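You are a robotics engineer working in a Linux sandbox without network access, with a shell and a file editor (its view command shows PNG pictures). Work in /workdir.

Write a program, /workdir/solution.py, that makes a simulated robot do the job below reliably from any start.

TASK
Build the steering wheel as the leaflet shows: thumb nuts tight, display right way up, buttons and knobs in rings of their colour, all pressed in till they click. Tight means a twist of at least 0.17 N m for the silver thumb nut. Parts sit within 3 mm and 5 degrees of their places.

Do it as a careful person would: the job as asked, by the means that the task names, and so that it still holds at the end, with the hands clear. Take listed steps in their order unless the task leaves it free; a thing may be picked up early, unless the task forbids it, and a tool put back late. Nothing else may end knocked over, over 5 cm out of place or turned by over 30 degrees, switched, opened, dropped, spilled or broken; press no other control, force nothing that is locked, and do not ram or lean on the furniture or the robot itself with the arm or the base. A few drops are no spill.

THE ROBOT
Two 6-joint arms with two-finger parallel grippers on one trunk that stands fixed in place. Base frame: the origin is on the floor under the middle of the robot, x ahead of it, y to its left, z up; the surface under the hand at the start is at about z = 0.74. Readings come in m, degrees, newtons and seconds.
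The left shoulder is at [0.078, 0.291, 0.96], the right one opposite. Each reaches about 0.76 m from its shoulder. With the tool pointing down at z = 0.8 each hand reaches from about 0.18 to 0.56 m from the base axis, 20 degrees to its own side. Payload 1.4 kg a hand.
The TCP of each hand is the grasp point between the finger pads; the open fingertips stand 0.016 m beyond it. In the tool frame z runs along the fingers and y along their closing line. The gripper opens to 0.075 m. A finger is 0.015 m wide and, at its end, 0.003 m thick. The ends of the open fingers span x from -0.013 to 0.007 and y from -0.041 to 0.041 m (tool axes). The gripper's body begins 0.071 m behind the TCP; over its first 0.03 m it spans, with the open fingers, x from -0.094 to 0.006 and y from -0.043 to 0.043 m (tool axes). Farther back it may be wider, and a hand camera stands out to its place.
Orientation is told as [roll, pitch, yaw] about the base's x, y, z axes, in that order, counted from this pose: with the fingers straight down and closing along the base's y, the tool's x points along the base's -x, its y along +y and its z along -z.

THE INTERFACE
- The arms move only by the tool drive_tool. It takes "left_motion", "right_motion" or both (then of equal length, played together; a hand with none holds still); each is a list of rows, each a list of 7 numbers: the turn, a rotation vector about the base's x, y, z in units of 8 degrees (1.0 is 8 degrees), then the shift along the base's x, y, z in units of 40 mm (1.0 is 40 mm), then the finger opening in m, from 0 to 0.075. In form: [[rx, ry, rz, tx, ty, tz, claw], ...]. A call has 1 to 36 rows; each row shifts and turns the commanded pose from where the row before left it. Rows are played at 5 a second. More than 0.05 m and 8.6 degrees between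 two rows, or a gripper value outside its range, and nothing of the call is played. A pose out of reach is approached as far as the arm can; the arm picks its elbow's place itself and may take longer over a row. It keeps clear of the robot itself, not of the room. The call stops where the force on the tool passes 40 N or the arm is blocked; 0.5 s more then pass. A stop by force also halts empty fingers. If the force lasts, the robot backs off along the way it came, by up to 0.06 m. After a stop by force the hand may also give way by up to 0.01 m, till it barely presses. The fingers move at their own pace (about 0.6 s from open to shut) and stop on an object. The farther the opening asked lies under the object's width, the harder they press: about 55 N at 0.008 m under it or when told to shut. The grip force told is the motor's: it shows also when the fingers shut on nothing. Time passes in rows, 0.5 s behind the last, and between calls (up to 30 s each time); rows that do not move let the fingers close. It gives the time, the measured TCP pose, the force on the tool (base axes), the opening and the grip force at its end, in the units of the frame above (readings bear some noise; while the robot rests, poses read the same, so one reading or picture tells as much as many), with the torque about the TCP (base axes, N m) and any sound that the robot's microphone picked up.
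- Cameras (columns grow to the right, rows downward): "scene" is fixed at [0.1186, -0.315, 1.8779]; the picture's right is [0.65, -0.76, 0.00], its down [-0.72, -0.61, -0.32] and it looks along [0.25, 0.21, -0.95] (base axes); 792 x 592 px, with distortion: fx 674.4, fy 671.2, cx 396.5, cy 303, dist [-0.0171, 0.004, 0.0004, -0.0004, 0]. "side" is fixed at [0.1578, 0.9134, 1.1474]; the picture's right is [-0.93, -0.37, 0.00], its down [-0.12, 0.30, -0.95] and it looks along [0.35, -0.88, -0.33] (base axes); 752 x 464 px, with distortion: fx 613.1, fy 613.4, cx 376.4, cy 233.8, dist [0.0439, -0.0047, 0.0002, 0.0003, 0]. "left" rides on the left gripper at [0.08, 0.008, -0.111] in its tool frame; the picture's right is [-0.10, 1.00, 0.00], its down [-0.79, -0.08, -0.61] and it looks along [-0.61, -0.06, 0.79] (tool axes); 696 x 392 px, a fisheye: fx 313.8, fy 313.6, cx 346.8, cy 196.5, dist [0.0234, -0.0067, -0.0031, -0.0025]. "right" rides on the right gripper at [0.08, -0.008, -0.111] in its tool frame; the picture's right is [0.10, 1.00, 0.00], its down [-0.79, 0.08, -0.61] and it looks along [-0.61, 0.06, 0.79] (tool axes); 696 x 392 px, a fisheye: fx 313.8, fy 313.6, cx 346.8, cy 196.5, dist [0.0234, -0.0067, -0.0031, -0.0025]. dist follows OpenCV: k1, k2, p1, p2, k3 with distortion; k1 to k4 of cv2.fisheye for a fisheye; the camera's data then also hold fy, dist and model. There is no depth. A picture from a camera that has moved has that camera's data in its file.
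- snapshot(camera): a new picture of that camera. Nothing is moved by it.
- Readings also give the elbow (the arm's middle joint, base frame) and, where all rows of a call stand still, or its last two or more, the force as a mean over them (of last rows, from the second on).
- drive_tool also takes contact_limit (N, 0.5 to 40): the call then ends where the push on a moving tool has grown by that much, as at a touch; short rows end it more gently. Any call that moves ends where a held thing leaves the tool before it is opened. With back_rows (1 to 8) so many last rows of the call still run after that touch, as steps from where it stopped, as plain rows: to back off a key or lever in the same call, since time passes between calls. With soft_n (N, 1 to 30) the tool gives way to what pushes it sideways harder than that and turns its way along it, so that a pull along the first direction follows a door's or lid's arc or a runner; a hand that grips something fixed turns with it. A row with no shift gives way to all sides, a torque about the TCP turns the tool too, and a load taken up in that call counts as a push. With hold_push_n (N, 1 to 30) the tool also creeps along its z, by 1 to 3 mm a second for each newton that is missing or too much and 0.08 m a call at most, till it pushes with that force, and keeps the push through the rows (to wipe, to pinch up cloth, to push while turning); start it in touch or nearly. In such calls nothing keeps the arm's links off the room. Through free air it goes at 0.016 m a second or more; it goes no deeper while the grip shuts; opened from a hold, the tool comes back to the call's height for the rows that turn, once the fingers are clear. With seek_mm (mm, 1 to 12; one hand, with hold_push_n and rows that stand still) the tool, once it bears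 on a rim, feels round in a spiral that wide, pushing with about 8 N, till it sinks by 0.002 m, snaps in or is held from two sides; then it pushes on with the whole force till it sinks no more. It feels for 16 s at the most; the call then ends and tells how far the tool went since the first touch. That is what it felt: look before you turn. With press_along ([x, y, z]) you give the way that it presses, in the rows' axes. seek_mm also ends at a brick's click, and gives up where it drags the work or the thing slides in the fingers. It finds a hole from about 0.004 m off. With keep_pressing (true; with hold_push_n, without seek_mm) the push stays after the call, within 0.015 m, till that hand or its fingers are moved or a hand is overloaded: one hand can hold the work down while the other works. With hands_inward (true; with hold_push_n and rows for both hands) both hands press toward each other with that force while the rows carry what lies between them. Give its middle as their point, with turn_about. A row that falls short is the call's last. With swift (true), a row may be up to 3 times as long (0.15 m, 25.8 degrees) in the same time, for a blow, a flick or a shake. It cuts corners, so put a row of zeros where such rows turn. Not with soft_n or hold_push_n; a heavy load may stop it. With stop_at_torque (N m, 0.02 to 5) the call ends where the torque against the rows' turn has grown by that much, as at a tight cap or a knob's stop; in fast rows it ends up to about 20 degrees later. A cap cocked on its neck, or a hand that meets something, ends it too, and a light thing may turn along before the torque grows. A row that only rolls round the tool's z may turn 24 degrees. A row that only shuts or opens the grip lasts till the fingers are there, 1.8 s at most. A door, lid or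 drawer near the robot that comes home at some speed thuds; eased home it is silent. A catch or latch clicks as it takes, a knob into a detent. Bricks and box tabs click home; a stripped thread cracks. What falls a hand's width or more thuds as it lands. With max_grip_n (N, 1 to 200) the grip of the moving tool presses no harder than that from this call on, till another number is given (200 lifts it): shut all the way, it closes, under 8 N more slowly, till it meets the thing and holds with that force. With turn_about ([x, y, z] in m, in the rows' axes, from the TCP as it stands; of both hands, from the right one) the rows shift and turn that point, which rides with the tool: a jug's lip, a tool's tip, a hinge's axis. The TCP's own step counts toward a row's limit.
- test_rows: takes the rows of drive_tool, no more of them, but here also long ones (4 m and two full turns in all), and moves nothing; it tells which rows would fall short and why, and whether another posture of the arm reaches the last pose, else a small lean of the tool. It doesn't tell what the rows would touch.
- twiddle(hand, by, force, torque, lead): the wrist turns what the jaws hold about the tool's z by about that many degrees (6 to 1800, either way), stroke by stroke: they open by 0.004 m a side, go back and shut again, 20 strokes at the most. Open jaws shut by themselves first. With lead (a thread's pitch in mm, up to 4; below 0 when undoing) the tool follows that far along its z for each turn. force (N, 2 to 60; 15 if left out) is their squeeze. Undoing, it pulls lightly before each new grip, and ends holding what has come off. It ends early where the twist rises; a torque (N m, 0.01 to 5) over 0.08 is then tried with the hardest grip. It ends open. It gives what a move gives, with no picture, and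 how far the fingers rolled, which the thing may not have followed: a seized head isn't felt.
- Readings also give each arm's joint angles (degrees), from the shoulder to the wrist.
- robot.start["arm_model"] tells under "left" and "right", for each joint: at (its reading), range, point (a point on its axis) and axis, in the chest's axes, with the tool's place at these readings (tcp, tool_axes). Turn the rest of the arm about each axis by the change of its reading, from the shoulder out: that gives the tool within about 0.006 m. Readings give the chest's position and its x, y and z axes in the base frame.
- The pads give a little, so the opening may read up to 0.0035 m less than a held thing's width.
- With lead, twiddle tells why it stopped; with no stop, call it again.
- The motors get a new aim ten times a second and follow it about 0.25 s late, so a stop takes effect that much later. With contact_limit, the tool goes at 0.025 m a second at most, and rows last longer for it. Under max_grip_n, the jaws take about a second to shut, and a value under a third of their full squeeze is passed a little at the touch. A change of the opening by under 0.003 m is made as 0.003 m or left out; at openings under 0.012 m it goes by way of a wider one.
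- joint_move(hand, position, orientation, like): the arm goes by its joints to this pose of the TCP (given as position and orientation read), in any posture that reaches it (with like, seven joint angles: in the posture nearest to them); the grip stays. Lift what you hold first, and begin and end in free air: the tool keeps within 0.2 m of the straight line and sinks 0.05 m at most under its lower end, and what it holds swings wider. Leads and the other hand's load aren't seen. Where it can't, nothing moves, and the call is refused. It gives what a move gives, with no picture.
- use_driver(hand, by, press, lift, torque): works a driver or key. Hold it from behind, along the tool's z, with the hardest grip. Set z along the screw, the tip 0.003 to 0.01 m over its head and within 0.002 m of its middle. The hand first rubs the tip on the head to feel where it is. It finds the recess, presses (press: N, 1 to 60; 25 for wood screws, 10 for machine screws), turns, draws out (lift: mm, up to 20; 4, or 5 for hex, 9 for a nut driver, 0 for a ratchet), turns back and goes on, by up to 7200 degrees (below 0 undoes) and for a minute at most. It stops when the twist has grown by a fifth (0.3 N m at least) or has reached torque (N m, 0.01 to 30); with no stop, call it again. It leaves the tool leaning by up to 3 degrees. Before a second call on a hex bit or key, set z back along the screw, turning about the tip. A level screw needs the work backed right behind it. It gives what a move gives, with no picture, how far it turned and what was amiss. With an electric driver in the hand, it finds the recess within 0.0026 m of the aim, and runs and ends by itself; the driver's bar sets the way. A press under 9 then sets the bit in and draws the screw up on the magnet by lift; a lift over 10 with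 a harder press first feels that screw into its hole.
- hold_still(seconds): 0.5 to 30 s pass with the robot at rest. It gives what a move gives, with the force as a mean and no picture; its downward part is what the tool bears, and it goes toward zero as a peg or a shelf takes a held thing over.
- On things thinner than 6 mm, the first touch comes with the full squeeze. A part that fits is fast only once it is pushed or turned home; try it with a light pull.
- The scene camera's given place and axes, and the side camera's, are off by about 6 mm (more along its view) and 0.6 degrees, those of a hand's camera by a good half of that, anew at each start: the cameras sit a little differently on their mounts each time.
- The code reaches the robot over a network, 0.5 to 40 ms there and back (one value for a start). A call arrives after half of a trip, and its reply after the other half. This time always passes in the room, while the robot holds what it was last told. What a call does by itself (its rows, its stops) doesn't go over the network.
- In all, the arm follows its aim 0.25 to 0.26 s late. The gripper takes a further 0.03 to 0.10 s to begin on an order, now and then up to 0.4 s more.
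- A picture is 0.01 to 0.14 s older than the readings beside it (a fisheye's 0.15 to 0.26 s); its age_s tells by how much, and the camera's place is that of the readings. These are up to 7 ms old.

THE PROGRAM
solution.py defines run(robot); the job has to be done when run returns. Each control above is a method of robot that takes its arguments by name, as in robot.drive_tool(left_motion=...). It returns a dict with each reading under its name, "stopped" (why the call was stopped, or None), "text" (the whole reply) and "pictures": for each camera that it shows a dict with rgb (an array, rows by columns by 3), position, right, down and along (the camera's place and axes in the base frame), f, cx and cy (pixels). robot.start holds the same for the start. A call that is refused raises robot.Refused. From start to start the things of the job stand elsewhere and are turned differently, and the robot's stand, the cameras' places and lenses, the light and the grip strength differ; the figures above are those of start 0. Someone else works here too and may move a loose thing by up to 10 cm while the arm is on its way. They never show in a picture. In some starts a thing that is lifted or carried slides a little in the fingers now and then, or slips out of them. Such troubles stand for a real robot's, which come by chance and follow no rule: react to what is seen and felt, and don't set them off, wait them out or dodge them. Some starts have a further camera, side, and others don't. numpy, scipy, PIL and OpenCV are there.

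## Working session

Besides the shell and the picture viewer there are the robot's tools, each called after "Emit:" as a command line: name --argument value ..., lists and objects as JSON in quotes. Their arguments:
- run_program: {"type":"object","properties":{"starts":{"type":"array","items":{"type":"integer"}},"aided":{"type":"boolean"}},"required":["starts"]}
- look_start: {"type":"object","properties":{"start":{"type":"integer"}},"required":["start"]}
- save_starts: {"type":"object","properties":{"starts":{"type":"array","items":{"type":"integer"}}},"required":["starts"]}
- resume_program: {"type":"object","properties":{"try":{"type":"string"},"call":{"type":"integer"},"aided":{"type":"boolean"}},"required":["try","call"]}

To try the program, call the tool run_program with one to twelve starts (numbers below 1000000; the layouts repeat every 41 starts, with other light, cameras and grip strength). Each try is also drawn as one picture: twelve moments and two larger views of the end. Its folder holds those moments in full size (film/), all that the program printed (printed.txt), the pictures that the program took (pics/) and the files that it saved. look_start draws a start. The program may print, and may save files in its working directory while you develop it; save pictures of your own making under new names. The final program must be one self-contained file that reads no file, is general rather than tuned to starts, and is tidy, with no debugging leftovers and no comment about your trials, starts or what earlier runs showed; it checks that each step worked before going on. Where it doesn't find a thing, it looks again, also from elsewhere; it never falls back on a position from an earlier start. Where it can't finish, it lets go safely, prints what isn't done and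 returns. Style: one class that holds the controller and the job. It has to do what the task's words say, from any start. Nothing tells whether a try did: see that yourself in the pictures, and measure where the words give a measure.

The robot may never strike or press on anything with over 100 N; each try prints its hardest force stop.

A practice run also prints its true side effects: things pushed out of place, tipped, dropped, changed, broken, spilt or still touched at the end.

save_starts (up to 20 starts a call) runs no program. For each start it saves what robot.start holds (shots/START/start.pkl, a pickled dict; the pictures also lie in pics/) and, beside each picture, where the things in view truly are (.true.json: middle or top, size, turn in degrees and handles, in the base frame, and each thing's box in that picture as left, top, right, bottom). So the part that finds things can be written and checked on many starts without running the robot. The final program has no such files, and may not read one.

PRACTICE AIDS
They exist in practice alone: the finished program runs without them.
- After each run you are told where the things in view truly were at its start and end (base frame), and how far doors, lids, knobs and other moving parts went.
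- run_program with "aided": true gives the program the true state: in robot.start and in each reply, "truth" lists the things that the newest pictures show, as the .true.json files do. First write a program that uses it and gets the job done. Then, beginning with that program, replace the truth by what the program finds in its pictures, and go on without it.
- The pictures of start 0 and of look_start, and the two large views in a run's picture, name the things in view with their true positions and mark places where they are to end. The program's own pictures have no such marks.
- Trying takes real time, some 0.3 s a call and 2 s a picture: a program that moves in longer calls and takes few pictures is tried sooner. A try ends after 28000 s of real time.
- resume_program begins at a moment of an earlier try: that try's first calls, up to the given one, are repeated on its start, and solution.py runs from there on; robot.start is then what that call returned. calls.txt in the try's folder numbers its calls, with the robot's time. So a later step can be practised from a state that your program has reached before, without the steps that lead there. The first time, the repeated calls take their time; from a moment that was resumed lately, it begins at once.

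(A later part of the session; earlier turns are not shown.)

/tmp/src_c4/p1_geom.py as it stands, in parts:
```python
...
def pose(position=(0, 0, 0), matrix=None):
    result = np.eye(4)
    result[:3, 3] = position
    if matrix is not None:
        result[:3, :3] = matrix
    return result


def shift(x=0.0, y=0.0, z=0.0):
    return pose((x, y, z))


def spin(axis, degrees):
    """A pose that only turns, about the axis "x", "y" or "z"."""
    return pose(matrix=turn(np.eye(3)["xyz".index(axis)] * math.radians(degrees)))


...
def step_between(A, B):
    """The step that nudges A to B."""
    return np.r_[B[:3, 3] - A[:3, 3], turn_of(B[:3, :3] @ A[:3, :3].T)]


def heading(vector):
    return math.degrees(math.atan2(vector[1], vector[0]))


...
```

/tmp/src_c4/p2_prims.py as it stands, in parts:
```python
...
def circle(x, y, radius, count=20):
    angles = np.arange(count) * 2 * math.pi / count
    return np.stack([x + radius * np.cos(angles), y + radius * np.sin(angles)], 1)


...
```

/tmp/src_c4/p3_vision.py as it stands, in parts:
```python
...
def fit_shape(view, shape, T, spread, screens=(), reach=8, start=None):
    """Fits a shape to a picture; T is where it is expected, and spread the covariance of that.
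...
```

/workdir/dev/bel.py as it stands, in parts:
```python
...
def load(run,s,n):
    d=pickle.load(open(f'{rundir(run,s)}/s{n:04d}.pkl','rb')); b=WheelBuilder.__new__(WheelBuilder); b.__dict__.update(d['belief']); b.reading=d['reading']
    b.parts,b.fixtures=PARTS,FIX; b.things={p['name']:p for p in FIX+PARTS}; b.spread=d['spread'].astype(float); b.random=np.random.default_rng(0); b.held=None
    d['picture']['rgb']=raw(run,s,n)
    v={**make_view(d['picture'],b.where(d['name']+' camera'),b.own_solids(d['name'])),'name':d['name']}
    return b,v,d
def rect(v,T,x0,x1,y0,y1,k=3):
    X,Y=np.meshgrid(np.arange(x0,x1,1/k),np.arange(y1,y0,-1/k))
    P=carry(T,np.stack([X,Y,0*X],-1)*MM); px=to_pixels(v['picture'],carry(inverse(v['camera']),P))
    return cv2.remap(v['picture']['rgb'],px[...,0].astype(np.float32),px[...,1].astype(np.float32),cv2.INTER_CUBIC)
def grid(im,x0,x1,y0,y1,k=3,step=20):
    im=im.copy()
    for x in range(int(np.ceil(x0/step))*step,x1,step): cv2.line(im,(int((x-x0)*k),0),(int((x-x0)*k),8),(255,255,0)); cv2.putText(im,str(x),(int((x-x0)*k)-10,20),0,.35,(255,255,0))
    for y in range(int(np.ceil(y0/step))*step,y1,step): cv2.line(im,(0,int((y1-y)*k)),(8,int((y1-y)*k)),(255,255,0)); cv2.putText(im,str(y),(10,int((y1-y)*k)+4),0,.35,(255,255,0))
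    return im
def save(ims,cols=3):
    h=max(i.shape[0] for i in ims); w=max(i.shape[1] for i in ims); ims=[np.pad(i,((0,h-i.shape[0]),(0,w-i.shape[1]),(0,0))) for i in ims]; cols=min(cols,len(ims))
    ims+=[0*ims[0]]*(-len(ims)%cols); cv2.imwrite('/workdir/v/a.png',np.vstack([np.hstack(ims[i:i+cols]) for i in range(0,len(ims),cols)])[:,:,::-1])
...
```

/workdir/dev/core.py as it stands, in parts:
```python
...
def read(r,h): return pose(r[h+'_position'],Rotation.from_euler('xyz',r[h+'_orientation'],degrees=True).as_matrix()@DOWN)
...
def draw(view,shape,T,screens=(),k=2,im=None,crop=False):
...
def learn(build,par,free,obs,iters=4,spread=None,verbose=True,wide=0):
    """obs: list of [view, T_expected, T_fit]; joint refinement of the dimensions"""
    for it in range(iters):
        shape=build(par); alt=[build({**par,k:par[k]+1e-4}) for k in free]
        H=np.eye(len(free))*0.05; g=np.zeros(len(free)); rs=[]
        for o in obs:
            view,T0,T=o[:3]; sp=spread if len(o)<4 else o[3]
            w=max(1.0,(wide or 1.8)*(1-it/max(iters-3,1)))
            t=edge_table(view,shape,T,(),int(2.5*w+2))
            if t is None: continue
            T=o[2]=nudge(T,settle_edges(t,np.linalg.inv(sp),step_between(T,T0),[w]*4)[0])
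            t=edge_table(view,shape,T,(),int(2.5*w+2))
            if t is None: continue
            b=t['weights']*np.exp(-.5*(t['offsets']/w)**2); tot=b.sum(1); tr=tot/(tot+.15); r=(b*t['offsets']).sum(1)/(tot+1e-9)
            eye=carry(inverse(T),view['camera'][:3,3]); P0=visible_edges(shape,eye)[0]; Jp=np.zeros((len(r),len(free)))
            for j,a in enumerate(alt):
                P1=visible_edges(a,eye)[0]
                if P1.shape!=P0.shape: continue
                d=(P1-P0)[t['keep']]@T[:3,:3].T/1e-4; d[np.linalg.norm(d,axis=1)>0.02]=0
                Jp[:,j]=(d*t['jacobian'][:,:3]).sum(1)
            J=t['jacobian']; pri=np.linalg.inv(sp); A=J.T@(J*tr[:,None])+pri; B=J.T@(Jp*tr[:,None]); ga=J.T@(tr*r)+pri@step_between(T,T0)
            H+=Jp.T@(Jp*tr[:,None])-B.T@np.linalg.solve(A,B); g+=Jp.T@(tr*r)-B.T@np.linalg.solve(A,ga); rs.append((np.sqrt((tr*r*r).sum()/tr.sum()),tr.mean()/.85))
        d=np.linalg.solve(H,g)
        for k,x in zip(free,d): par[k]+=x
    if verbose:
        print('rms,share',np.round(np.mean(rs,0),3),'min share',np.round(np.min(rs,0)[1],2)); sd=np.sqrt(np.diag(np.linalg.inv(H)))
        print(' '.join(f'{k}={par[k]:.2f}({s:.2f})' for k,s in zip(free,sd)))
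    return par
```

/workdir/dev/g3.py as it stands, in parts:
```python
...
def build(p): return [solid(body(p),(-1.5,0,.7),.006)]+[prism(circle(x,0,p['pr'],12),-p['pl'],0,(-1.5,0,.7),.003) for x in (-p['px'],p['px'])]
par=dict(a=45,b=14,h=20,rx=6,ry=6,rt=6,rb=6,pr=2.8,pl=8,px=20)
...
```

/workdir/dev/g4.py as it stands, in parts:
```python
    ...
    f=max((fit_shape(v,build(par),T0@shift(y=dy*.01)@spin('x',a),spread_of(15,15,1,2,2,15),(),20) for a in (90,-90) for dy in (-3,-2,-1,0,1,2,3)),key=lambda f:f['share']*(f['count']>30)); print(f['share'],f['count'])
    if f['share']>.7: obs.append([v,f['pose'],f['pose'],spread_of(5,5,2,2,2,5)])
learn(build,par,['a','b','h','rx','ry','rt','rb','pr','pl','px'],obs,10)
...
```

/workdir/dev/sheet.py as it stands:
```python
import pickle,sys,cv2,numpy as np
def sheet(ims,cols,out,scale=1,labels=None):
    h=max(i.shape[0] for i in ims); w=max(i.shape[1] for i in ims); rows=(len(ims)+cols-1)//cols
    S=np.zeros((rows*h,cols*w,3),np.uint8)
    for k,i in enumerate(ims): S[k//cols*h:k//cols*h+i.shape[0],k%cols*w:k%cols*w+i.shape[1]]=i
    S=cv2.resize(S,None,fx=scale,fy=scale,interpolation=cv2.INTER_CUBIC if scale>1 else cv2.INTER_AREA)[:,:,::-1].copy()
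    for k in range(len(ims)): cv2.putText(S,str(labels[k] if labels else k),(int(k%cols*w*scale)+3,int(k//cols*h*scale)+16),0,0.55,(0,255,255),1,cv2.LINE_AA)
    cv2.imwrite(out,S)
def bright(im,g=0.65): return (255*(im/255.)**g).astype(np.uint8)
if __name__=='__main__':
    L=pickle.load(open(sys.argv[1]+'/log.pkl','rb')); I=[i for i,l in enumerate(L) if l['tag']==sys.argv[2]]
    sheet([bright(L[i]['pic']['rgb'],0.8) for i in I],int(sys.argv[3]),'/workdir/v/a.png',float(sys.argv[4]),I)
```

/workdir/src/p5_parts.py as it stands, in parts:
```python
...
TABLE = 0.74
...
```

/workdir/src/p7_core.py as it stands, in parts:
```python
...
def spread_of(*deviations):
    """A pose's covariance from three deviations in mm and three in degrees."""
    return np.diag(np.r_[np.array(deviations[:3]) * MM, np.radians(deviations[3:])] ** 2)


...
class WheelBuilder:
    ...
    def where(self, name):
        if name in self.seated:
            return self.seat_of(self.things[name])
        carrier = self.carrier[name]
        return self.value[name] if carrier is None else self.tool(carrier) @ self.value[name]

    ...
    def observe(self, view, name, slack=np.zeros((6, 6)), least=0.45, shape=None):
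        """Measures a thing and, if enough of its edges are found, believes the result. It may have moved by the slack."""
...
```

View /workdir/v/a.png

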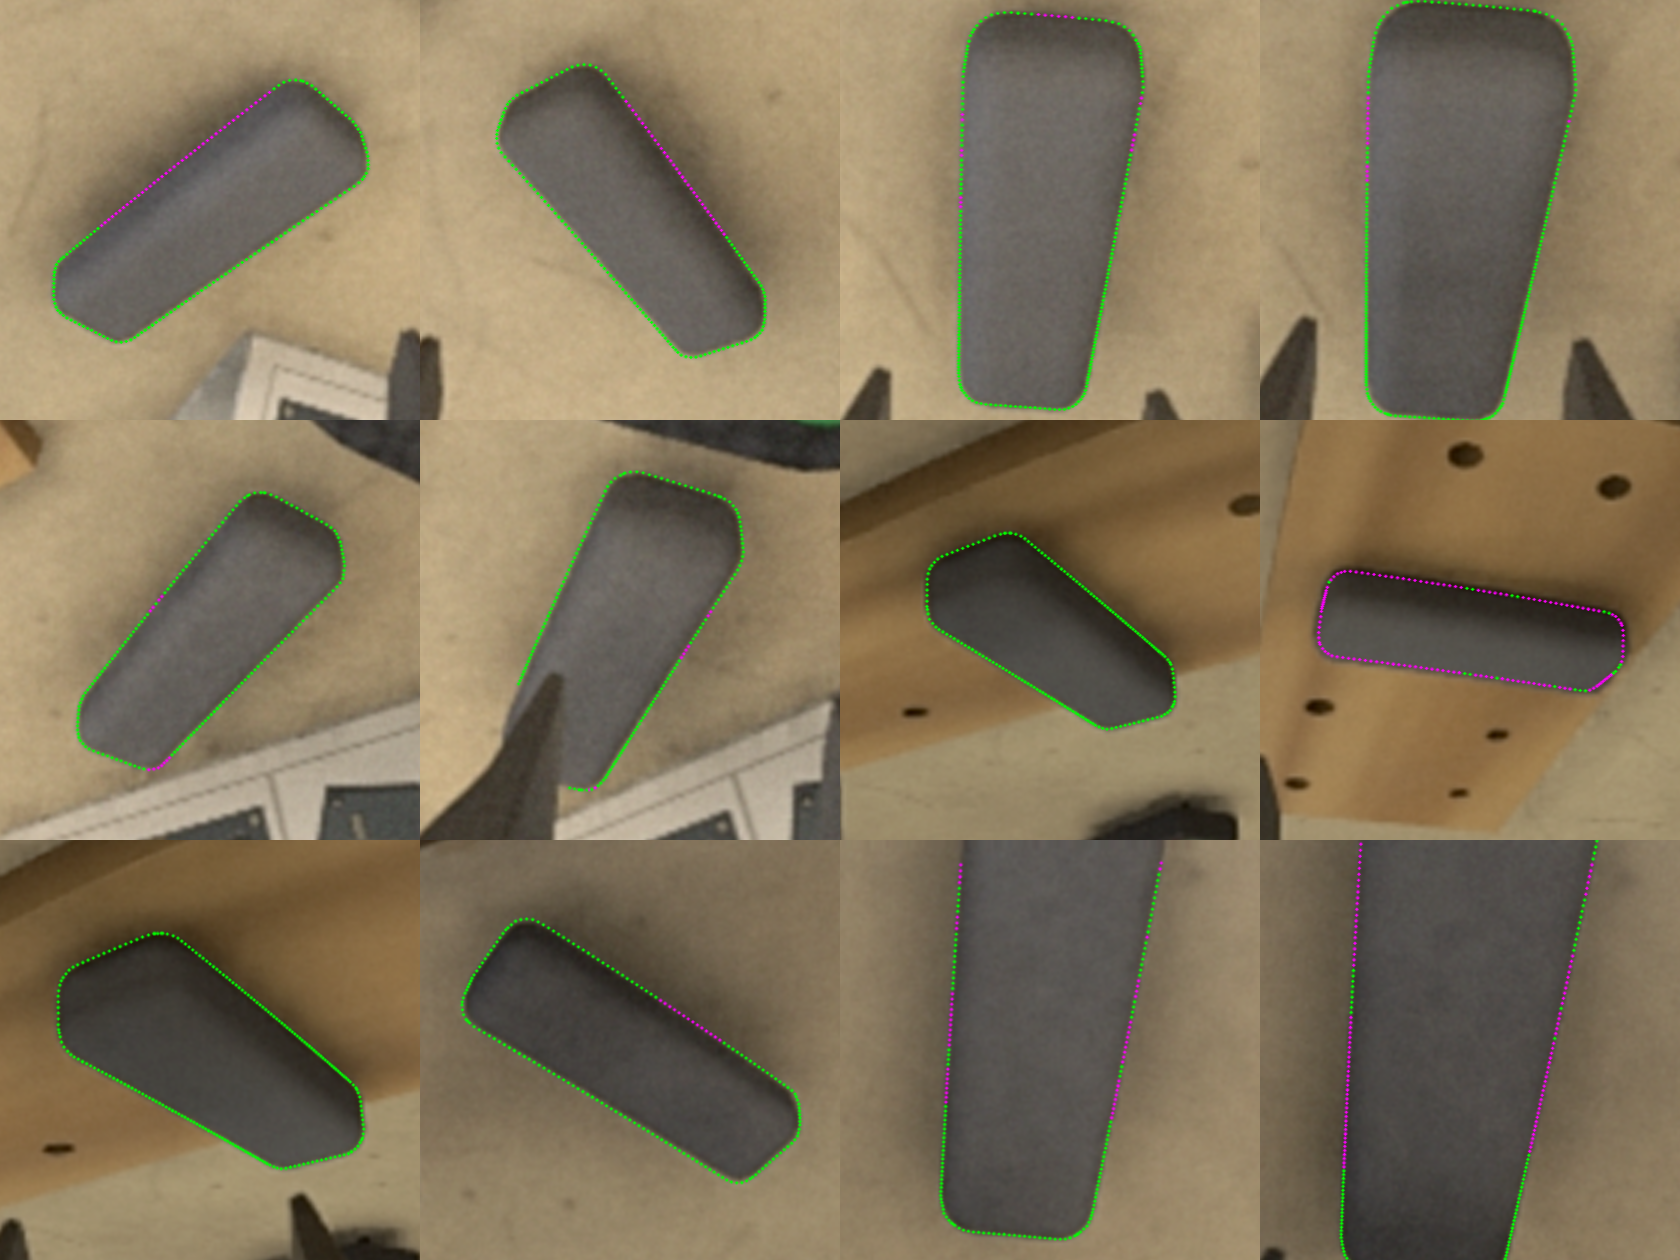

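```bash
cd /workdir/dev && python - <<'E'
s=open('core.py').read()
s=s.replace("J=t['jacobian']; pri=np.linalg.inv(sp); A=J.T@(J*tr[:,None])+pri; B=J.T@(Jp*tr[:,None]); ga=J.T@(tr*r)+pri@step_between(T,T0)",
"J=t['jacobian']; pri=np.linalg.inv(sp); A=J.T@(J*tr[:,None])+np.pad(pri,(0,1))+np.diag([0]*6+[10.]); B=J.T@(Jp*tr[:,None]); ga=J.T@(tr*r)+np.r_[pri@step_between(T,T0),0]")
open('core.py','w').write(s)
s=open('g4.py').read()
s=s.replace("if f['share']>.7:","if f['share']>.55 and f['count']>60:")
open('g4.py','w').write(s)
E
python g4.py
```

```text
0.5898341060494247 137
0.7502694707520202 32
rms,share [0.2  0.83] min share 0.59
a=46.26(0.21) b=14.12(0.10) h=20.43(0.31) rx=7.21(0.34) ry=7.22(0.28) rt=6.89(0.44) rb=7.33(0.60) pr=5.98(2.64) pl=3.44(2.27) px=18.13(1.39)
```

```bash
cd /workdir/dev && ./L 018 12 1000 1012 150 | grep "see\|spot\|plan"; cat > g5.py <<'E'
from g3 import *
par.update(a=46,b=14,h=20,rx=7,ry=7,rt=7,rb=7)
obs=[]
for n in (973,975,1003,1005,1007,1009,1067,1069,1071,1073):
    try: b,v,d=load('018',12,n)
    except Exception: continue
    T=(load('018',12,n+2)[0] if n in (1003,1067) else b).where('left grip'); T0=pose(T[:3,3]*(1,1,0)+(0,0,TABLE+.014))@spin('z',heading(T[:3,0]))
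    f=max((fit_shape(v,build(par)[:1],T0@shift(y=dy*.01)@spin('x',a),spread_of(15,15,1,2,2,15),(),20) for a in (90,-90) for dy in (-3,-2,-1,0,1,2,3)),key=lambda f:f['share']*(f['count']>60))
    f=max((fit_shape(v,build(par),P,spread_of(3,3,1,2,2,3),(),5) for P in (f['pose'],f['pose']@shift(z=.02)@spin('x',180))),key=lambda f:f['share'])
    print(n,f['share'],f['count'])
    if f['share']>.7 and f['count']>60: obs.append([v,f['pose'],f['pose'],spread_of(5,5,2,2,2,5)])
learn(build,par,['pr','pl','px'],obs,10)
save([draw(o[0],build(par),o[2],(),k=3,crop=330) for o in obs],4)
E
python g5.py
```

```text
[1000] plan -> right cost 0.72 tool [591 -207 767 -47 20 0] rel pitch 20 w30.0 seat
[1002] see r tray ok 1.00 n85 [-0.9 0.4 -0.2 -0.2 0.2 0.4] sd [3.9 3.3 3. 0.4 0.7 0.5] 
[1002] spot r left grip 0.70 p0.92 e0.52 r0 [597 -257 748 122 0] 
[1004] see r tray ok 0.88 n247 [0.8 0.8 1.5 -0.2 -0.3 -0.2] sd [3.7 3.3 2.9 0.4 0.6 0.5] 
[1004] see r left grip ok 0.60/0.60 n137 [-0.6 0.7 -1. 0. 0.2 0.5] sd [0.7 0.9 0.7 0.3 0.2 0.5] 
[1004] plan -> right cost 0.24 tool [582 -234 767 -57 24 0] rel pitch 24 w28.0 seat
[1006] see r left grip ok 0.61/0.61 n166 [-0.9 -1. -2. 0.4 0.4 -0.1] sd [2.7 3. 3. 0.4 0.6 0.5] 
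[1008] see r left grip ok 0.61/0.61 n183 [1.3 0.9 2.9 0.2 -0.3 -0.1] sd [1.6 1.9 2.1 0.3 0.4 0.3] 
973 0.5973831111178021 137
975 0.016229281875306905 96
numpy/_core/fromnumeric.py:3860: RuntimeWarning: Mean of empty slice.
  return _methods._mean(a, axis=axis, dtype=dtype,
numpy/_core/_methods.py:144: RuntimeWarning: invalid value encountered in scalar divide
  ret = ret.dtype.type(ret / rcount)
Traceback (most recent call last):
  File "/workdir/dev/g5.py", line 12, in <module>
    learn(build,par,['pr','pl','px'],obs,10)
    ~~~~~^^^^^^^^^^^^^^^^^^^^^^^^^^^^^^^^^^^
  File "/workdir/dev/core.py", line 57, in learn
    print('rms,share',np.round(np.mean(rs,0),3),'min share',np.round(np.min(rs,0)[1],2)); sd=np.sqrt(np.diag(np.linalg.inv(H)))
                                                                     ~~~~~~^^^^^^
ValueError: zero-size array to reduction operation minimum which has no identity
```

```bash
cd /workdir/dev && cat > g5.py <<'E'
from g3 import *
par.update(a=46,b=14,h=20,rx=7,ry=7,rt=7,rb=7)
obs=[]
T=load('018',12,1004)[0].where('left grip')
for n in (973,977,979,984,986,990,995,999):
    b,v,d=load('018',12,n)
    f=max((fit_shape(v,build(par)[:1],T@shift(x=dx*.008,y=dy*.008),spread_of(15,15,2,1,1,8),(),12) for dx in (-1,0,1) for dy in (-1,0,1)),key=lambda f:f['share']*(f['count']>60))
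    f=fit_shape(v,build(par),f['pose'],spread_of(3,3,1,1,1,3),(),5)
    print(n,f['share'],f['count'])
    if f['share']>.7 and f['count']>60: obs.append([v,f['pose'],f['pose'],spread_of(5,5,2,1,1,5)])
learn(build,par,['pr','pl','px'],obs,10)
ims=[draw(o[0],build(par),o[2],(),k=3,crop=300) for o in obs][:4]
for s,n in ((12,864),(27,368)):
    try: b,v,d=load('018',s,n)
    except Exception: print('no',s,n)
save(ims,4)
E
python g5.py; ./L 018 27 130 150 100 | grep "see. . wheel\|see . wheel" | head -4;  ./L 018 12 152 175 100 | grep "see . wheel" | head -4
```

```text
973 0.5333178133022548 156
977 0.5493031160308142 141
979 0.5285835673048346 144
984 0.5394011691770745 140
986 0.535731373592432 134
990 0.49294845663326575 151
995 0.43781750699277056 161
999 0.529478461470882 134
[141] see l wheel plate ok 0.99 n317 [0.7 1.6 0.7 0.3 -0.2 0.2] sd [3.4 3.7 3.8 0.5 0.7 0.7] | true 
[143] see l wheel plate ok 0.97 n426 [0.9 -0.3 0.6 0. -0.4 -0.3] sd [1.9 2.1 2.1 0.3 0.4 0.3] | true
[145] see l wheel plate ok 0.97 n440 [-1.2 -0.1 -1.1 0.1 0.1 -0.1] sd [1.5 1.4 1.7 0.2 0.3 0.2] | tr
[148] see l wheel plate ok 0.94 n438 [-0.2 -0.9 0.1 -0.1 -0. -0.1] sd [3.3 3.6 4. 0.5 0.7 0.6] | tru
[165] see r wheel plate ok 1.00 n321 [-0.1 -1. 0.7 -0.1 -0.1 0.2] sd [3.5 3.7 3.8 0.6 0.7 1.1] | tru
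[167] see r wheel plate ok 0.97 n435 [2.1 0.9 2. 0.2 -0.5 -0.] sd [2. 1.9 2.4 0.3 0.4 0.3] | true [4
[169] see r wheel plate ok 0.97 n443 [-0.9 0.5 -1.1 -0.1 0.1 0.1] sd [1.5 1.3 1.9 0.3 0.3 0.2] | tru
[172] see r wheel plate ok 0.97 n434 [-0. -0.4 0. 0.1 0.1 -0.] sd [3.4 3.6 4.2 0.5 0.7 0.6] | true [
numpy/_core/fromnumeric.py:3860: RuntimeWarning: Mean of empty slice.
  return _methods._mean(a, axis=axis, dtype=dtype,
numpy/_core/_methods.py:144: RuntimeWarning: invalid value encountered in scalar divide
  ret = ret.dtype.type(ret / rcount)
Traceback (most recent call last):
  File "/workdir/dev/g5.py", line 11, in <module>
    learn(build,par,['pr','pl','px'],obs,10)
    ~~~~~^^^^^^^^^^^^^^^^^^^^^^^^^^^^^^^^^^^
  File "/workdir/dev/core.py", line 57, in learn
    print('rms,share',np.round(np.mean(rs,0),3),'min share',np.round(np.min(rs,0)[1],2)); sd=np.sqrt(np.diag(np.linalg.inv(H)))
                                                                     ~~~~~~^^^^^^
ValueError: zero-size array to reduction operation minimum which has no identity
```

```bash
cd /workdir/dev && sed -i "s/f\['share'\]>.7 and/f['share']>.5 and/" g5.py && python g5.py && python - <<'E'
from bel import *
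ims=[cv2.imread('/workdir/v/a.png')[:,:,::-1]]
R=[]
for s,n in ((27,141),(12,165)):
    b,v,d=load('018',s,n); b.observe(v,'wheel plate'); v['camera']=b.where(v['name']+' camera')
    im=rect(v,b.where('wheel plate')@shift(z=.004),-150,150,-80,100,2); im=(255*(im/255.)**.5).astype(np.uint8)
    for x,y in [(116,10),(116,-30),(-116,10),(-116,-30),(25,62),(-25,62)]: cv2.circle(im,(int((x+150)*2),int((100-y)*2)),10,(255,255,0))
    R.append(grid(im,-150,150,-80,100,2))
save([ims[0],np.hstack(R)],1)
E
```

```text
973 0.5333178133022548 156
977 0.5493031160308142 141
979 0.5285835673048346 144
984 0.5394011691770745 140
986 0.535731373592432 134
990 0.49294845663326575 151
995 0.43781750699277056 161
999 0.529478461470882 134
rms,share [0.44 0.55] min share 0.52
pr=7.88(1.45) pl=2.13(1.41) px=21.18(0.64)
```

View /workdir/v/a.png

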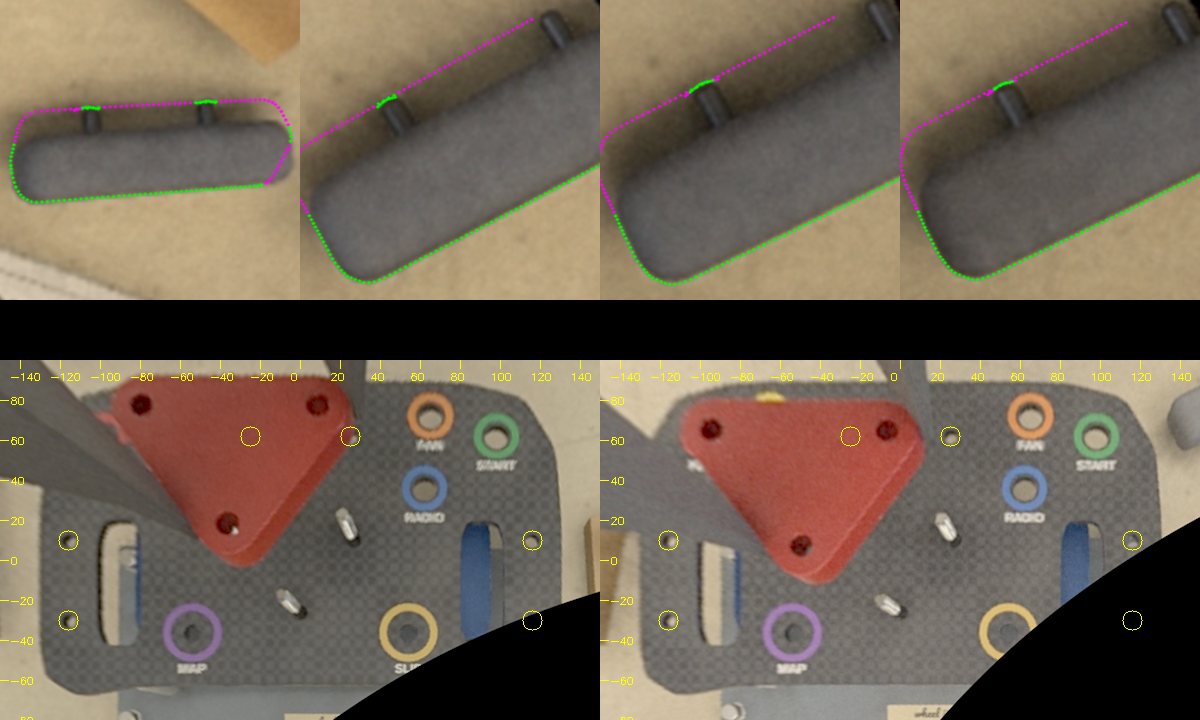

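```bash
cd /workdir && dev/L 018 0 454 466 200; dev/L 018 0 544 556 200; dev/L 018 27 471 483 200
```

```text
[454] see r wheel plate ok 0.90 n489 [-0.1 -0.8 0.8 -0.1 0.1 -0.1] sd [3.2 2.6 3.4 0.4 0.6 0.4] | true [498 -45 800] y-89 t0 bel-true [-2.2 -0.7 -0.6] y-89 t0
[454] seen_at_seat -> (([-0. , 0. , 0.1, -0. , 0.2, 0.]), '| true [524 -107 803] y-126 t0 bel-true [-2.6 -0.5 -1.2] y-89 t0')
[454] ==== yellow button t1059
[454] plan -> left cost 0.82 tool [339 108 756 82 -27 1] rel pitch 66 w18.0 seat
[455] d r n23 t1064 F [0.4 -1.4 1.3] tz -0.01 w28.0 g0 
[456] d l n20 t1069 F [0.2 -1. 1.7] tz -0.03 w74.5 g0 
[457] see l rack ok 0.99 n300 [-0.2 -1.3 -1.3 -0.1 -0.2 -0.3] sd [4.4 3.3 3.2 0.5 0.6 0.6] 
[457] spot l yellow button 0.84 p0.86 e0.95 r0 [335 93 749 -91 90] | true [338 93 749] y-95 t90 bel-true [-3.2 1. -0.] y-91 t90
[458] d l n16 t1073 F [0.9 -0.8 0.4] tz 0.0 w74.5 g0 
[459] see l rack ok 0.86 n138 [-0.5 0.4 0.2 -0.3 -0. -0.4] sd [4.1 3. 3.1 0.5 0.6 0.5] 
[459] see l yellow button ok 0.98 n105 [0.6 0.2 -0.2 0.9 -3.1 1.7] sd [0.8 0.8 1. 1.8 6.6 1.2] | true [338 93 749] y-95 t90 bel-true [-2.7 1.1 -0.1] y17 t89
[459] plan -> left cost 0.48 tool [336 107 758 84 -23 -3] rel pitch 66 w18.0 seat
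[460] d l n26 t1079 F [0.5 0.5 0.5] tz -0.03 w30.8 g0 
[461] see l yellow button ok 0.97 n128 [1. -3.2 -1.4 -0.9 -2.7 0.4] sd [4.1 2.6 2.7 1.3 4.5 0.9] | true [338 93 749] y-95 t90 bel-true [-2.5 0.7 -0.3] y3 t89
[462] d l n7 t1081 F [0.3 -1.1 0.6] tz -0.04 w30.8 g0 
[463] see l yellow button ok 0.96 n145 [-0.1 -1.2 -1.8 -0.5 -3.8 0.5] sd [2.5 1.5 2. 1.1 4.1 0.6] | true [338 93 749] y-95 t90 bel-true [-2.5 0.6 -0.5] y-1 t89
[464] d l n7 t1083 F [0.6 -0.4 0.1] tz -0.03 w30.8 g0 
[465] d l n6 t1084 {'contact_limit': 8} F [-1.4 4.4 4.2] tz -0.05 w30.8 g0 row 4: TOUCH 
[465] TROUBLE in pick the fingers met something beside the yellow button
[465] recover 
[466] d l n6 t1086 F [0.5 0.2 -1.8] tz -0.04 w30.8 g0 
[466] ==== orange button t1086
[466] plan -> right cost 1.46 tool [343 -274 758 9 -17 0] rel pitch 90 w18.0 place [238 36 749 -80 73]
[544] d l n6 t1226 F [0.3 -1.4 -1.] tz 0.02 w27.7 g0 
[544] ==== green button t1226
[544] plan -> right cost 0.47 tool [351 -24 757 120 -24 0] rel pitch 66 w18.0 seat
[545] d l n27 t1232 F [0.8 0.8 1.2] tz -0.01 w27.7 g0 
[546] d r n26 t1238 F [0.2 0.5 0.7] tz -0.01 w75.0 g0 
[547] see r rack ok 1.00 n217 [2. 3.1 0.6 0.4 -0.4 0.1] sd [3.6 3.3 2.4 0.5 0.6 0.5] 
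[547] see r wheel plate ok 0.92 n174 [-0.5 0.5 -1. 0.1 0.2 0.2] sd [0.4 0.6 1. 0.2 0.2 0.2] | true [498 -45 800] y-89 t0 bel-true [-2. -1. -0.5] y-89 t0
[547] spot r green button 0.76 p0.84 e0.82 r0 [353 -36 749 -49 90] | true [356 -36 749] y-144 t90 bel-true [-2.9 0.4 -0.] y-49 t90
[548] d r n17 t1242 F [-0.1 -0.9 1.] tz -0.02 w75.0 g0 
[549] see r rack ok 1.00 n385 [0.2 1.4 -0. 0.3 0.1 -0.2] sd [3.4 3.3 2.4 0.5 0.5 0.5] 
[549] see r wheel plate NO 0.00 n0 [0. 0. 0. 0. 0. 0.] sd [0.4 0.6 0.8 0.1 0.2 0.1] | true [498 -45 800] y-89 t0 bel-true [-2.1 -1. -0.5] y-89 t0
[549] see r green button ok 0.99 n108 [-0.1 -0. -0.3 -1.5 3.4 0.5] sd [0.4 0.6 0.6 4.3 5.1 1.2] | true [356 -36 749] y-144 t90 bel-true [-3. 0.4 -0.1] y-155 t89
[549] plan -> right cost 0.55 tool [346 -25 757 126 -23 4] rel pitch 66 w18.0 seat
[550] d r n22 t1248 F [-1.7 -2.4 0.6] tz 0.0 w30.5 g0 
[551] see r green button ok 0.97 n133 [-0.8 1.3 -2.5 -0. 2.1 0.4] sd [2.8 3.5 2.8 3.2 4.3 0.9] | true [356 -36 749] y-144 t90 bel-true [-3. 0.4 -0.2] y-162 t88
[552] d r n6 t1250 F [-0.3 -1.2 1.] tz 0.02 w30.5 g0 
[553] see r green button ok 0.96 n149 [0.1 0. -1.6 -0.2 0.8 -0.4] sd [1.2 1.6 2. 2.8 3.8 0.5] | true [356 -36 749] y-144 t90 bel-true [-3. 0.4 -0.2] y-162 t88
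[554] d r n6 t1251 F [-1.1 -1. 0.6] tz 0.02 w30.5 g0 
[555] d r n6 t1253 {'contact_limit': 8} F [-1.7 1.9 2.9] tz 0.02 w30.5 g0 row 6: TOUCH 
[555] TROUBLE in pick the fingers met something beside the green button
[555] recover 
[556] d r n6 t1255 F [0.4 0.8 -1.7] tz 0.02 w30.5 g0 
[556] ==== white button t1255
[556] plan -> left cost 0.35 tool [439 153 761 -20 -3 0] rel pitch 70 w18.0 seat
[471] see l wheel plate NO 0.35/0.35 n465 [0.6 -0.4 1.1 -0. -0.1 0.1] sd [3.3 2.5 3.7 0.3 0.7 0.4] | true [498 54 800] y-90 t0 bel-true [7.5 2.8 0.2] y-89 t0
[471] seen_at_seat -> (([0.1, 0. , 0.9, 0.6, 0.4, -0.2]), '| true [558 120 803] y172 t0 bel-true [7. 3.1 -0.6] y-89 t0')
[471] ==== orange button t1000
[471] plan -> right cost 0.43 tool [395 -213 757 92 -24 0] rel pitch 66 w18.0 seat
[472] d l n23 t1006 F [0.3 1.5 0.2] tz 0.01 w27.8 g0 
[473] d r n21 t1011 F [0.1 1.2 -0.1] tz -0.04 w75.0 g0 
[474] see r tray ok 0.95 n201 [-2. 1.4 -2.4 -0.1 0.1 0.3] sd [4.3 3.9 3.9 0.5 0.7 0.6] 
[474] spot r orange button 0.79 p0.83 e0.92 r0 [395 -226 749 -74 90] | true [384 -226 749] y-81 t90 bel-true [10.4 0.7 -0.] y-74 t90
[475] d r n16 t1015 F [-1.2 -1.4 0.9] tz 0.03 w75.0 g0 
[476] see r tray ok 0.97 n136 [-2.2 -0.8 -1.2 -0.2 0.4 -0.3] sd [4. 3.6 3.5 0.4 0.7 0.6] 
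[476] see r orange button ok 1.00 n107 [0.4 -0.4 0.1 0.1 2.1 0.4] sd [0.7 0.7 0.7 2.6 5.9 1.2] | true [384 -226 749] y-81 t90 bel-true [10.8 0.5 0.1] y179 t90
[476] plan -> right cost 0.42 tool [393 -212 757 99 -28 2] rel pitch 62 w18.0 seat
[477] d r n22 t1021 F [-2.2 -1. -0.3] tz -0.06 w31.2 g0 
[478] see r orange button ok 1.00 n138 [-1.6 -1.1 -2.7 0.3 1. 0.2] sd [3.2 3.1 2.5 1.5 4.8 0.9] | true [384 -226 749] y-81 t90 bel-true [10.7 0.3 -0.] y170 t89
[479] d r n7 t1023 F [-1.6 -0.2 -0.1] tz -0.01 w31.2 g0 
[480] see r orange button ok 1.00 n158 [0.3 -0.7 -0.6 0.4 0.9 -0.1] sd [1.5 1.4 1.8 1.1 4.6 0.6] | true [384 -226 749] y-81 t90 bel-true [10.6 0.3 -0.] y168 t89
[481] d r n6 t1024 F [-1.9 0.2 1.] tz -0.01 w31.2 g0 
[482] d r n6 t1026 {'contact_limit': 8} F [-0.6 0.4 2.6] tz 0.02 w31.2 g0 row 6: TOUCH 
[482] TROUBLE in pick the fingers met something beside the orange button
[482] recover 
[483] d r n6 t1028 F [-0.6 0.3 -1.9] tz -0.04 w31.2 g0 
[483] ==== red button t1028
[483] plan -> left cost 0.44 tool [345 10 760 26 -3 0] rel pitch 70 w18.0 seat
```

```bash
cd /workdir && grep -h "out of reach\|would meet\|blocked" runs/018_*/log.txt | cut -c1-330 | sed 's/  */ /g' | head -20; dev/L 018 0 522 525 250; dev/L 018 12 475 489 200 | grep "plan\|reach"
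```

```text
[524] d l n27 t1192 F [ 0.5 -0.1 -0.3] tz -0.01 w75.0 g0 row 26: the arm was blocked (arm near the robot's body) 
[316] d r n1 t697 F [-0.5 -0.2 0.4] tz -0.04 w36.2 g0 {'right hand out of reach,': "row 1 (row 1: the arm can't take that pose from this posture; short by 0.0 m and 4.0 degrees)"}
[442] d l n2 t976 {'hold_push_n': 8, 'seek_mm': 6} F [-1.3 0.7 3.5] tz -0.04 w16.3 g55 {'left hand out of reach, ': 'row 2 (row 2: joint 4 at its end (1 is at the shoulder); short by 0.0 m and 0.0 degrees)', 'went since the first tou': [-0.0051, 0.0026, 0.0029]}
[444] d l n6 t977 {'hold_push_n': 2} F [-0.7 0.3 1.4] tz 0.0 w16.3 g55 {'left hand out of reach, ': 'row 2 (row 2: joint 4 at its end (1 is at the shoulder); short by 0.0 m and 0.0 degrees)'}
[453] d l n2 t994 {'hold_push_n': 8, 'seek_mm': 8} F [-1.6 0.5 3.8] tz 0.01 w16.3 g55 {'left hand out of reach, ': 'row 2 (row 2: joint 4 at its end (1 is at the shoulder); short by 0.0 m and 0.0 degrees)', 'went since the first tou': [-0.0084, 0.0061, -0.0014]}
[455] d l n6 t995 {'hold_push_n': 2} F [-0.7 0.4 1.1] tz 0.04 w16.3 g55 {'left hand out of reach, ': 'row 2 (row 2: joint 4 at its end (1 is at the shoulder); short by 0.0 m and 0.0 degrees)'}
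[483] d l n15 t1060 F [0.5 0.6 0. ] tz 0.0 w31.1 g0 {'left hand out of reach, ': "row 12 (row 12: the arm would meet the robot's body; short by 0.009 m and 0.0 degrees)"}
[485] d l n11 t1061 F [-0.1 0.2 0.4] tz 0.0 w31.1 g0 {'left hand out of reach, ': "row 3 (row 3: the arm would meet the robot's body; short by 0.008 m and 0.0 degrees)"}
[487] d l n16 t1062 F [0.5 0. 0.6] tz -0.01 w31.1 g0 {'left hand out of reach, ': "row 2 (row 2: the arm would meet the robot's body; short by 0.005 m and 0.0 degrees)"}
[488] d l n19 t1063 {'contact_limit': 8} F [0.3 0.9 0.7] tz 0.04 w31.1 g0 {'left hand out of reach, ': "row 2 (row 2: the arm would meet the robot's body; short by 0.004 m and 0.0 degrees)"}
[616] d l n2 t1285 {'hold_push_n': 8, 'seek_mm': 4} F [-4.3 3. 10.4] tz 0.24 w17.0 g55 {'left hand out of reach, ': 'row 2 (row 2: joint 4 at its end (1 is at the shoulder); short by 0.0 m and 0.0 degrees)', 'went since the first tou': [-0.0089, 0.0031, -0.0018]}
[620] d l n6 t1290 F [-0.5 -0.3 -0.1] tz 0.01 w17.0 g55 {'left hand out of reach, ': 'row 3 (row 3: joint 4 at its end (1 is at the shoulder); short by 0.003 m and 1.0 degrees)'}
[622] d l n6 t1291 F [-2. 1.8 3.3] tz -0.02 w17.0 g56 {'left hand out of reach, ': 'row 2 (row 2: joint 4 at its end (1 is at the shoulder); short by 0.006 m and 1.0 degrees)'}
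[624] d l n13 t1292 F [-7.3 4.1 14.8] tz 0.12 w17.0 g55 {'left hand out of reach, ': 'row 4 (row 4: joint 4 at its end (1 is at the shoulder); short by 0.003 m and 1.0 degrees)'}
[627] d l n2 t1310 {'hold_push_n': 8, 'seek_mm': 6} F [-2.9 2.4 8.9] tz 0.01 w17.0 g55 {'left hand out of reach, ': 'row 2 (row 2: joint 4 at its end (1 is at the shoulder); short by 0.0 m and 0.0 degrees)', 'went since the first tou': [-0.0072, -0.0026, -0.0012]}
[631] d l n6 t1314 F [-1.1 0.4 0.5] tz -0.01 w17.0 g55 {'left hand out of reach, ': 'row 2 (row 2: joint 4 at its end (1 is at the shoulder); short by 0.003 m and 1.0 degrees)'}
[633] d l n6 t1315 F [0.2 0.1 1.7] tz 0.04 w17.0 g55 {'left hand out of reach, ': 'row 2 (row 2: joint 4 at its end (1 is at the shoulder); short by 0.006 m and 1.0 degrees)'}
[635] d l n13 t1316 F [-2.8 1.6 5.8] tz 0.12 w17.0 g55 {'left hand out of reach, ': 'row 4 (row 4: joint 4 at its end (1 is at the shoulder); short by 0.004 m and 1.0 degrees)'}
[638] d l n2 t1338 {'hold_push_n': 8, 'seek_mm': 8} F [-2.4 1.2 8. ] tz 0.18 w17.0 g55 {'left hand out of reach, ': 'row 2 (row 2: joint 4 at its end (1 is at the shoulder); short by 0.0 m and 0.0 degrees)', 'went since the first tou': [-0.0065, 0.0055, -0.0011]}
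[707] d l n13 t1480 F [-0.2 -0.4 0.2] tz 0.04 w30.6 g0 {'left hand out of reach, ': "row 11 (row 11: the arm would meet the robot's body; short by 0.003 m and 0.0 degrees)"}
[522] see r wheel plate ok 0.97 n382 [-0.2 -0.5 0.5 -0. 0. 0.] sd [2.8 2.3 2.9 0.3 0.6 0.4] | true [498 -45 800] y-89 t0 bel-true [-2.1 -0.8 -0.5] y-89 t0
[522] seen_at_seat -> (([0. , 0. , -0.1, 0. , 0.2, 0.1]), '| true [560 -109 803] y161 t0 bel-true [-2.5 -1.2 -1.2] y-89 t0')
[522] ==== red button t1181
[522] plan -> left cost 0.41 tool [221 -40 761 -3 -15 0] rel pitch 58 w18.0 seat
[523] d r n24 t1187 F [1. -0.8 1.2] tz -0.01 w0.0 g42 
[524] d l n27 t1192 F [0.5 -0.1 -0.3] tz -0.01 w75.0 g0 row 26: the arm was blocked (arm near the robot's body) 
[524] TROUBLE in travel the arm was stopped on its way
[524] recover 
[525] d l n6 t1194 F [-0.6 -0.2 -0.8] tz 0.01 w75.0 g0 
[525] ==== green button t1194
[525] plan -> left cost 1.68 tool [246 -1 757 5 0 -1] rel pitch 90 w18.0 place [358 -36 749 120 90]
[475] plan -> left cost 0.75 tool [237 74 758 -111 -20 0] rel pitch 70 w18.0 seat
[482] plan -> left cost 1.56 tool [243 78 757 -116 -10 3] rel pitch 82 w18.0 place [262 180 749 -60 90]
[483] d l n15 t1060 F [0.5 0.6 0.] tz 0.0 w31.1 g0 {'left hand out of reach, ': "row 12 (row 12: the arm would meet the robot's body; short by 0.009 m and 0.0 degrees)"}
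[485] d l n11 t1061 F [-0.1 0.2 0.4] tz 0.0 w31.1 g0 {'left hand out of reach, ': "row 3 (row 3: the arm would meet the robot's body; short by 0.008 m and 0.0 degrees)"}
[487] d l n16 t1062 F [0.5 0. 0.6] tz -0.01 w31.1 g0 {'left hand out of reach, ': "row 2 (row 2: the arm would meet the robot's body; short by 0.005 m and 0.0 degrees)"}
[488] d l n19 t1063 {'contact_limit': 8} F [0.3 0.9 0.7] tz 0.04 w31.1 g0 {'left hand out of reach, ': "row 2 (row 2: the arm would meet the robot's body; short by 0.004 m and 0.0 degrees)"}
[489] plan -> right cost 1.51 tool [344 -266 758 22 -8 0] rel pitch 98 w18.0 place [358 -300 749 -100 90]
```

```bash
cd /workdir && python - <<'E'
import cv2,glob
fs=sorted(glob.glob('runs/018_start0/film/*.png')); im=cv2.imread(fs[8]); print(im.shape)
s=cv2.imread('start0/pics/000_side.png'); print(s.shape)
import numpy as np
h=max(im.shape[0],s.shape[0]); cv2.imwrite('v/a.png',np.hstack([np.pad(i,((0,h-i.shape[0]),(0,0),(0,0))) for i in (im,s)]))
E
```

```text
(400, 640, 3)
(464, 752, 3)
```

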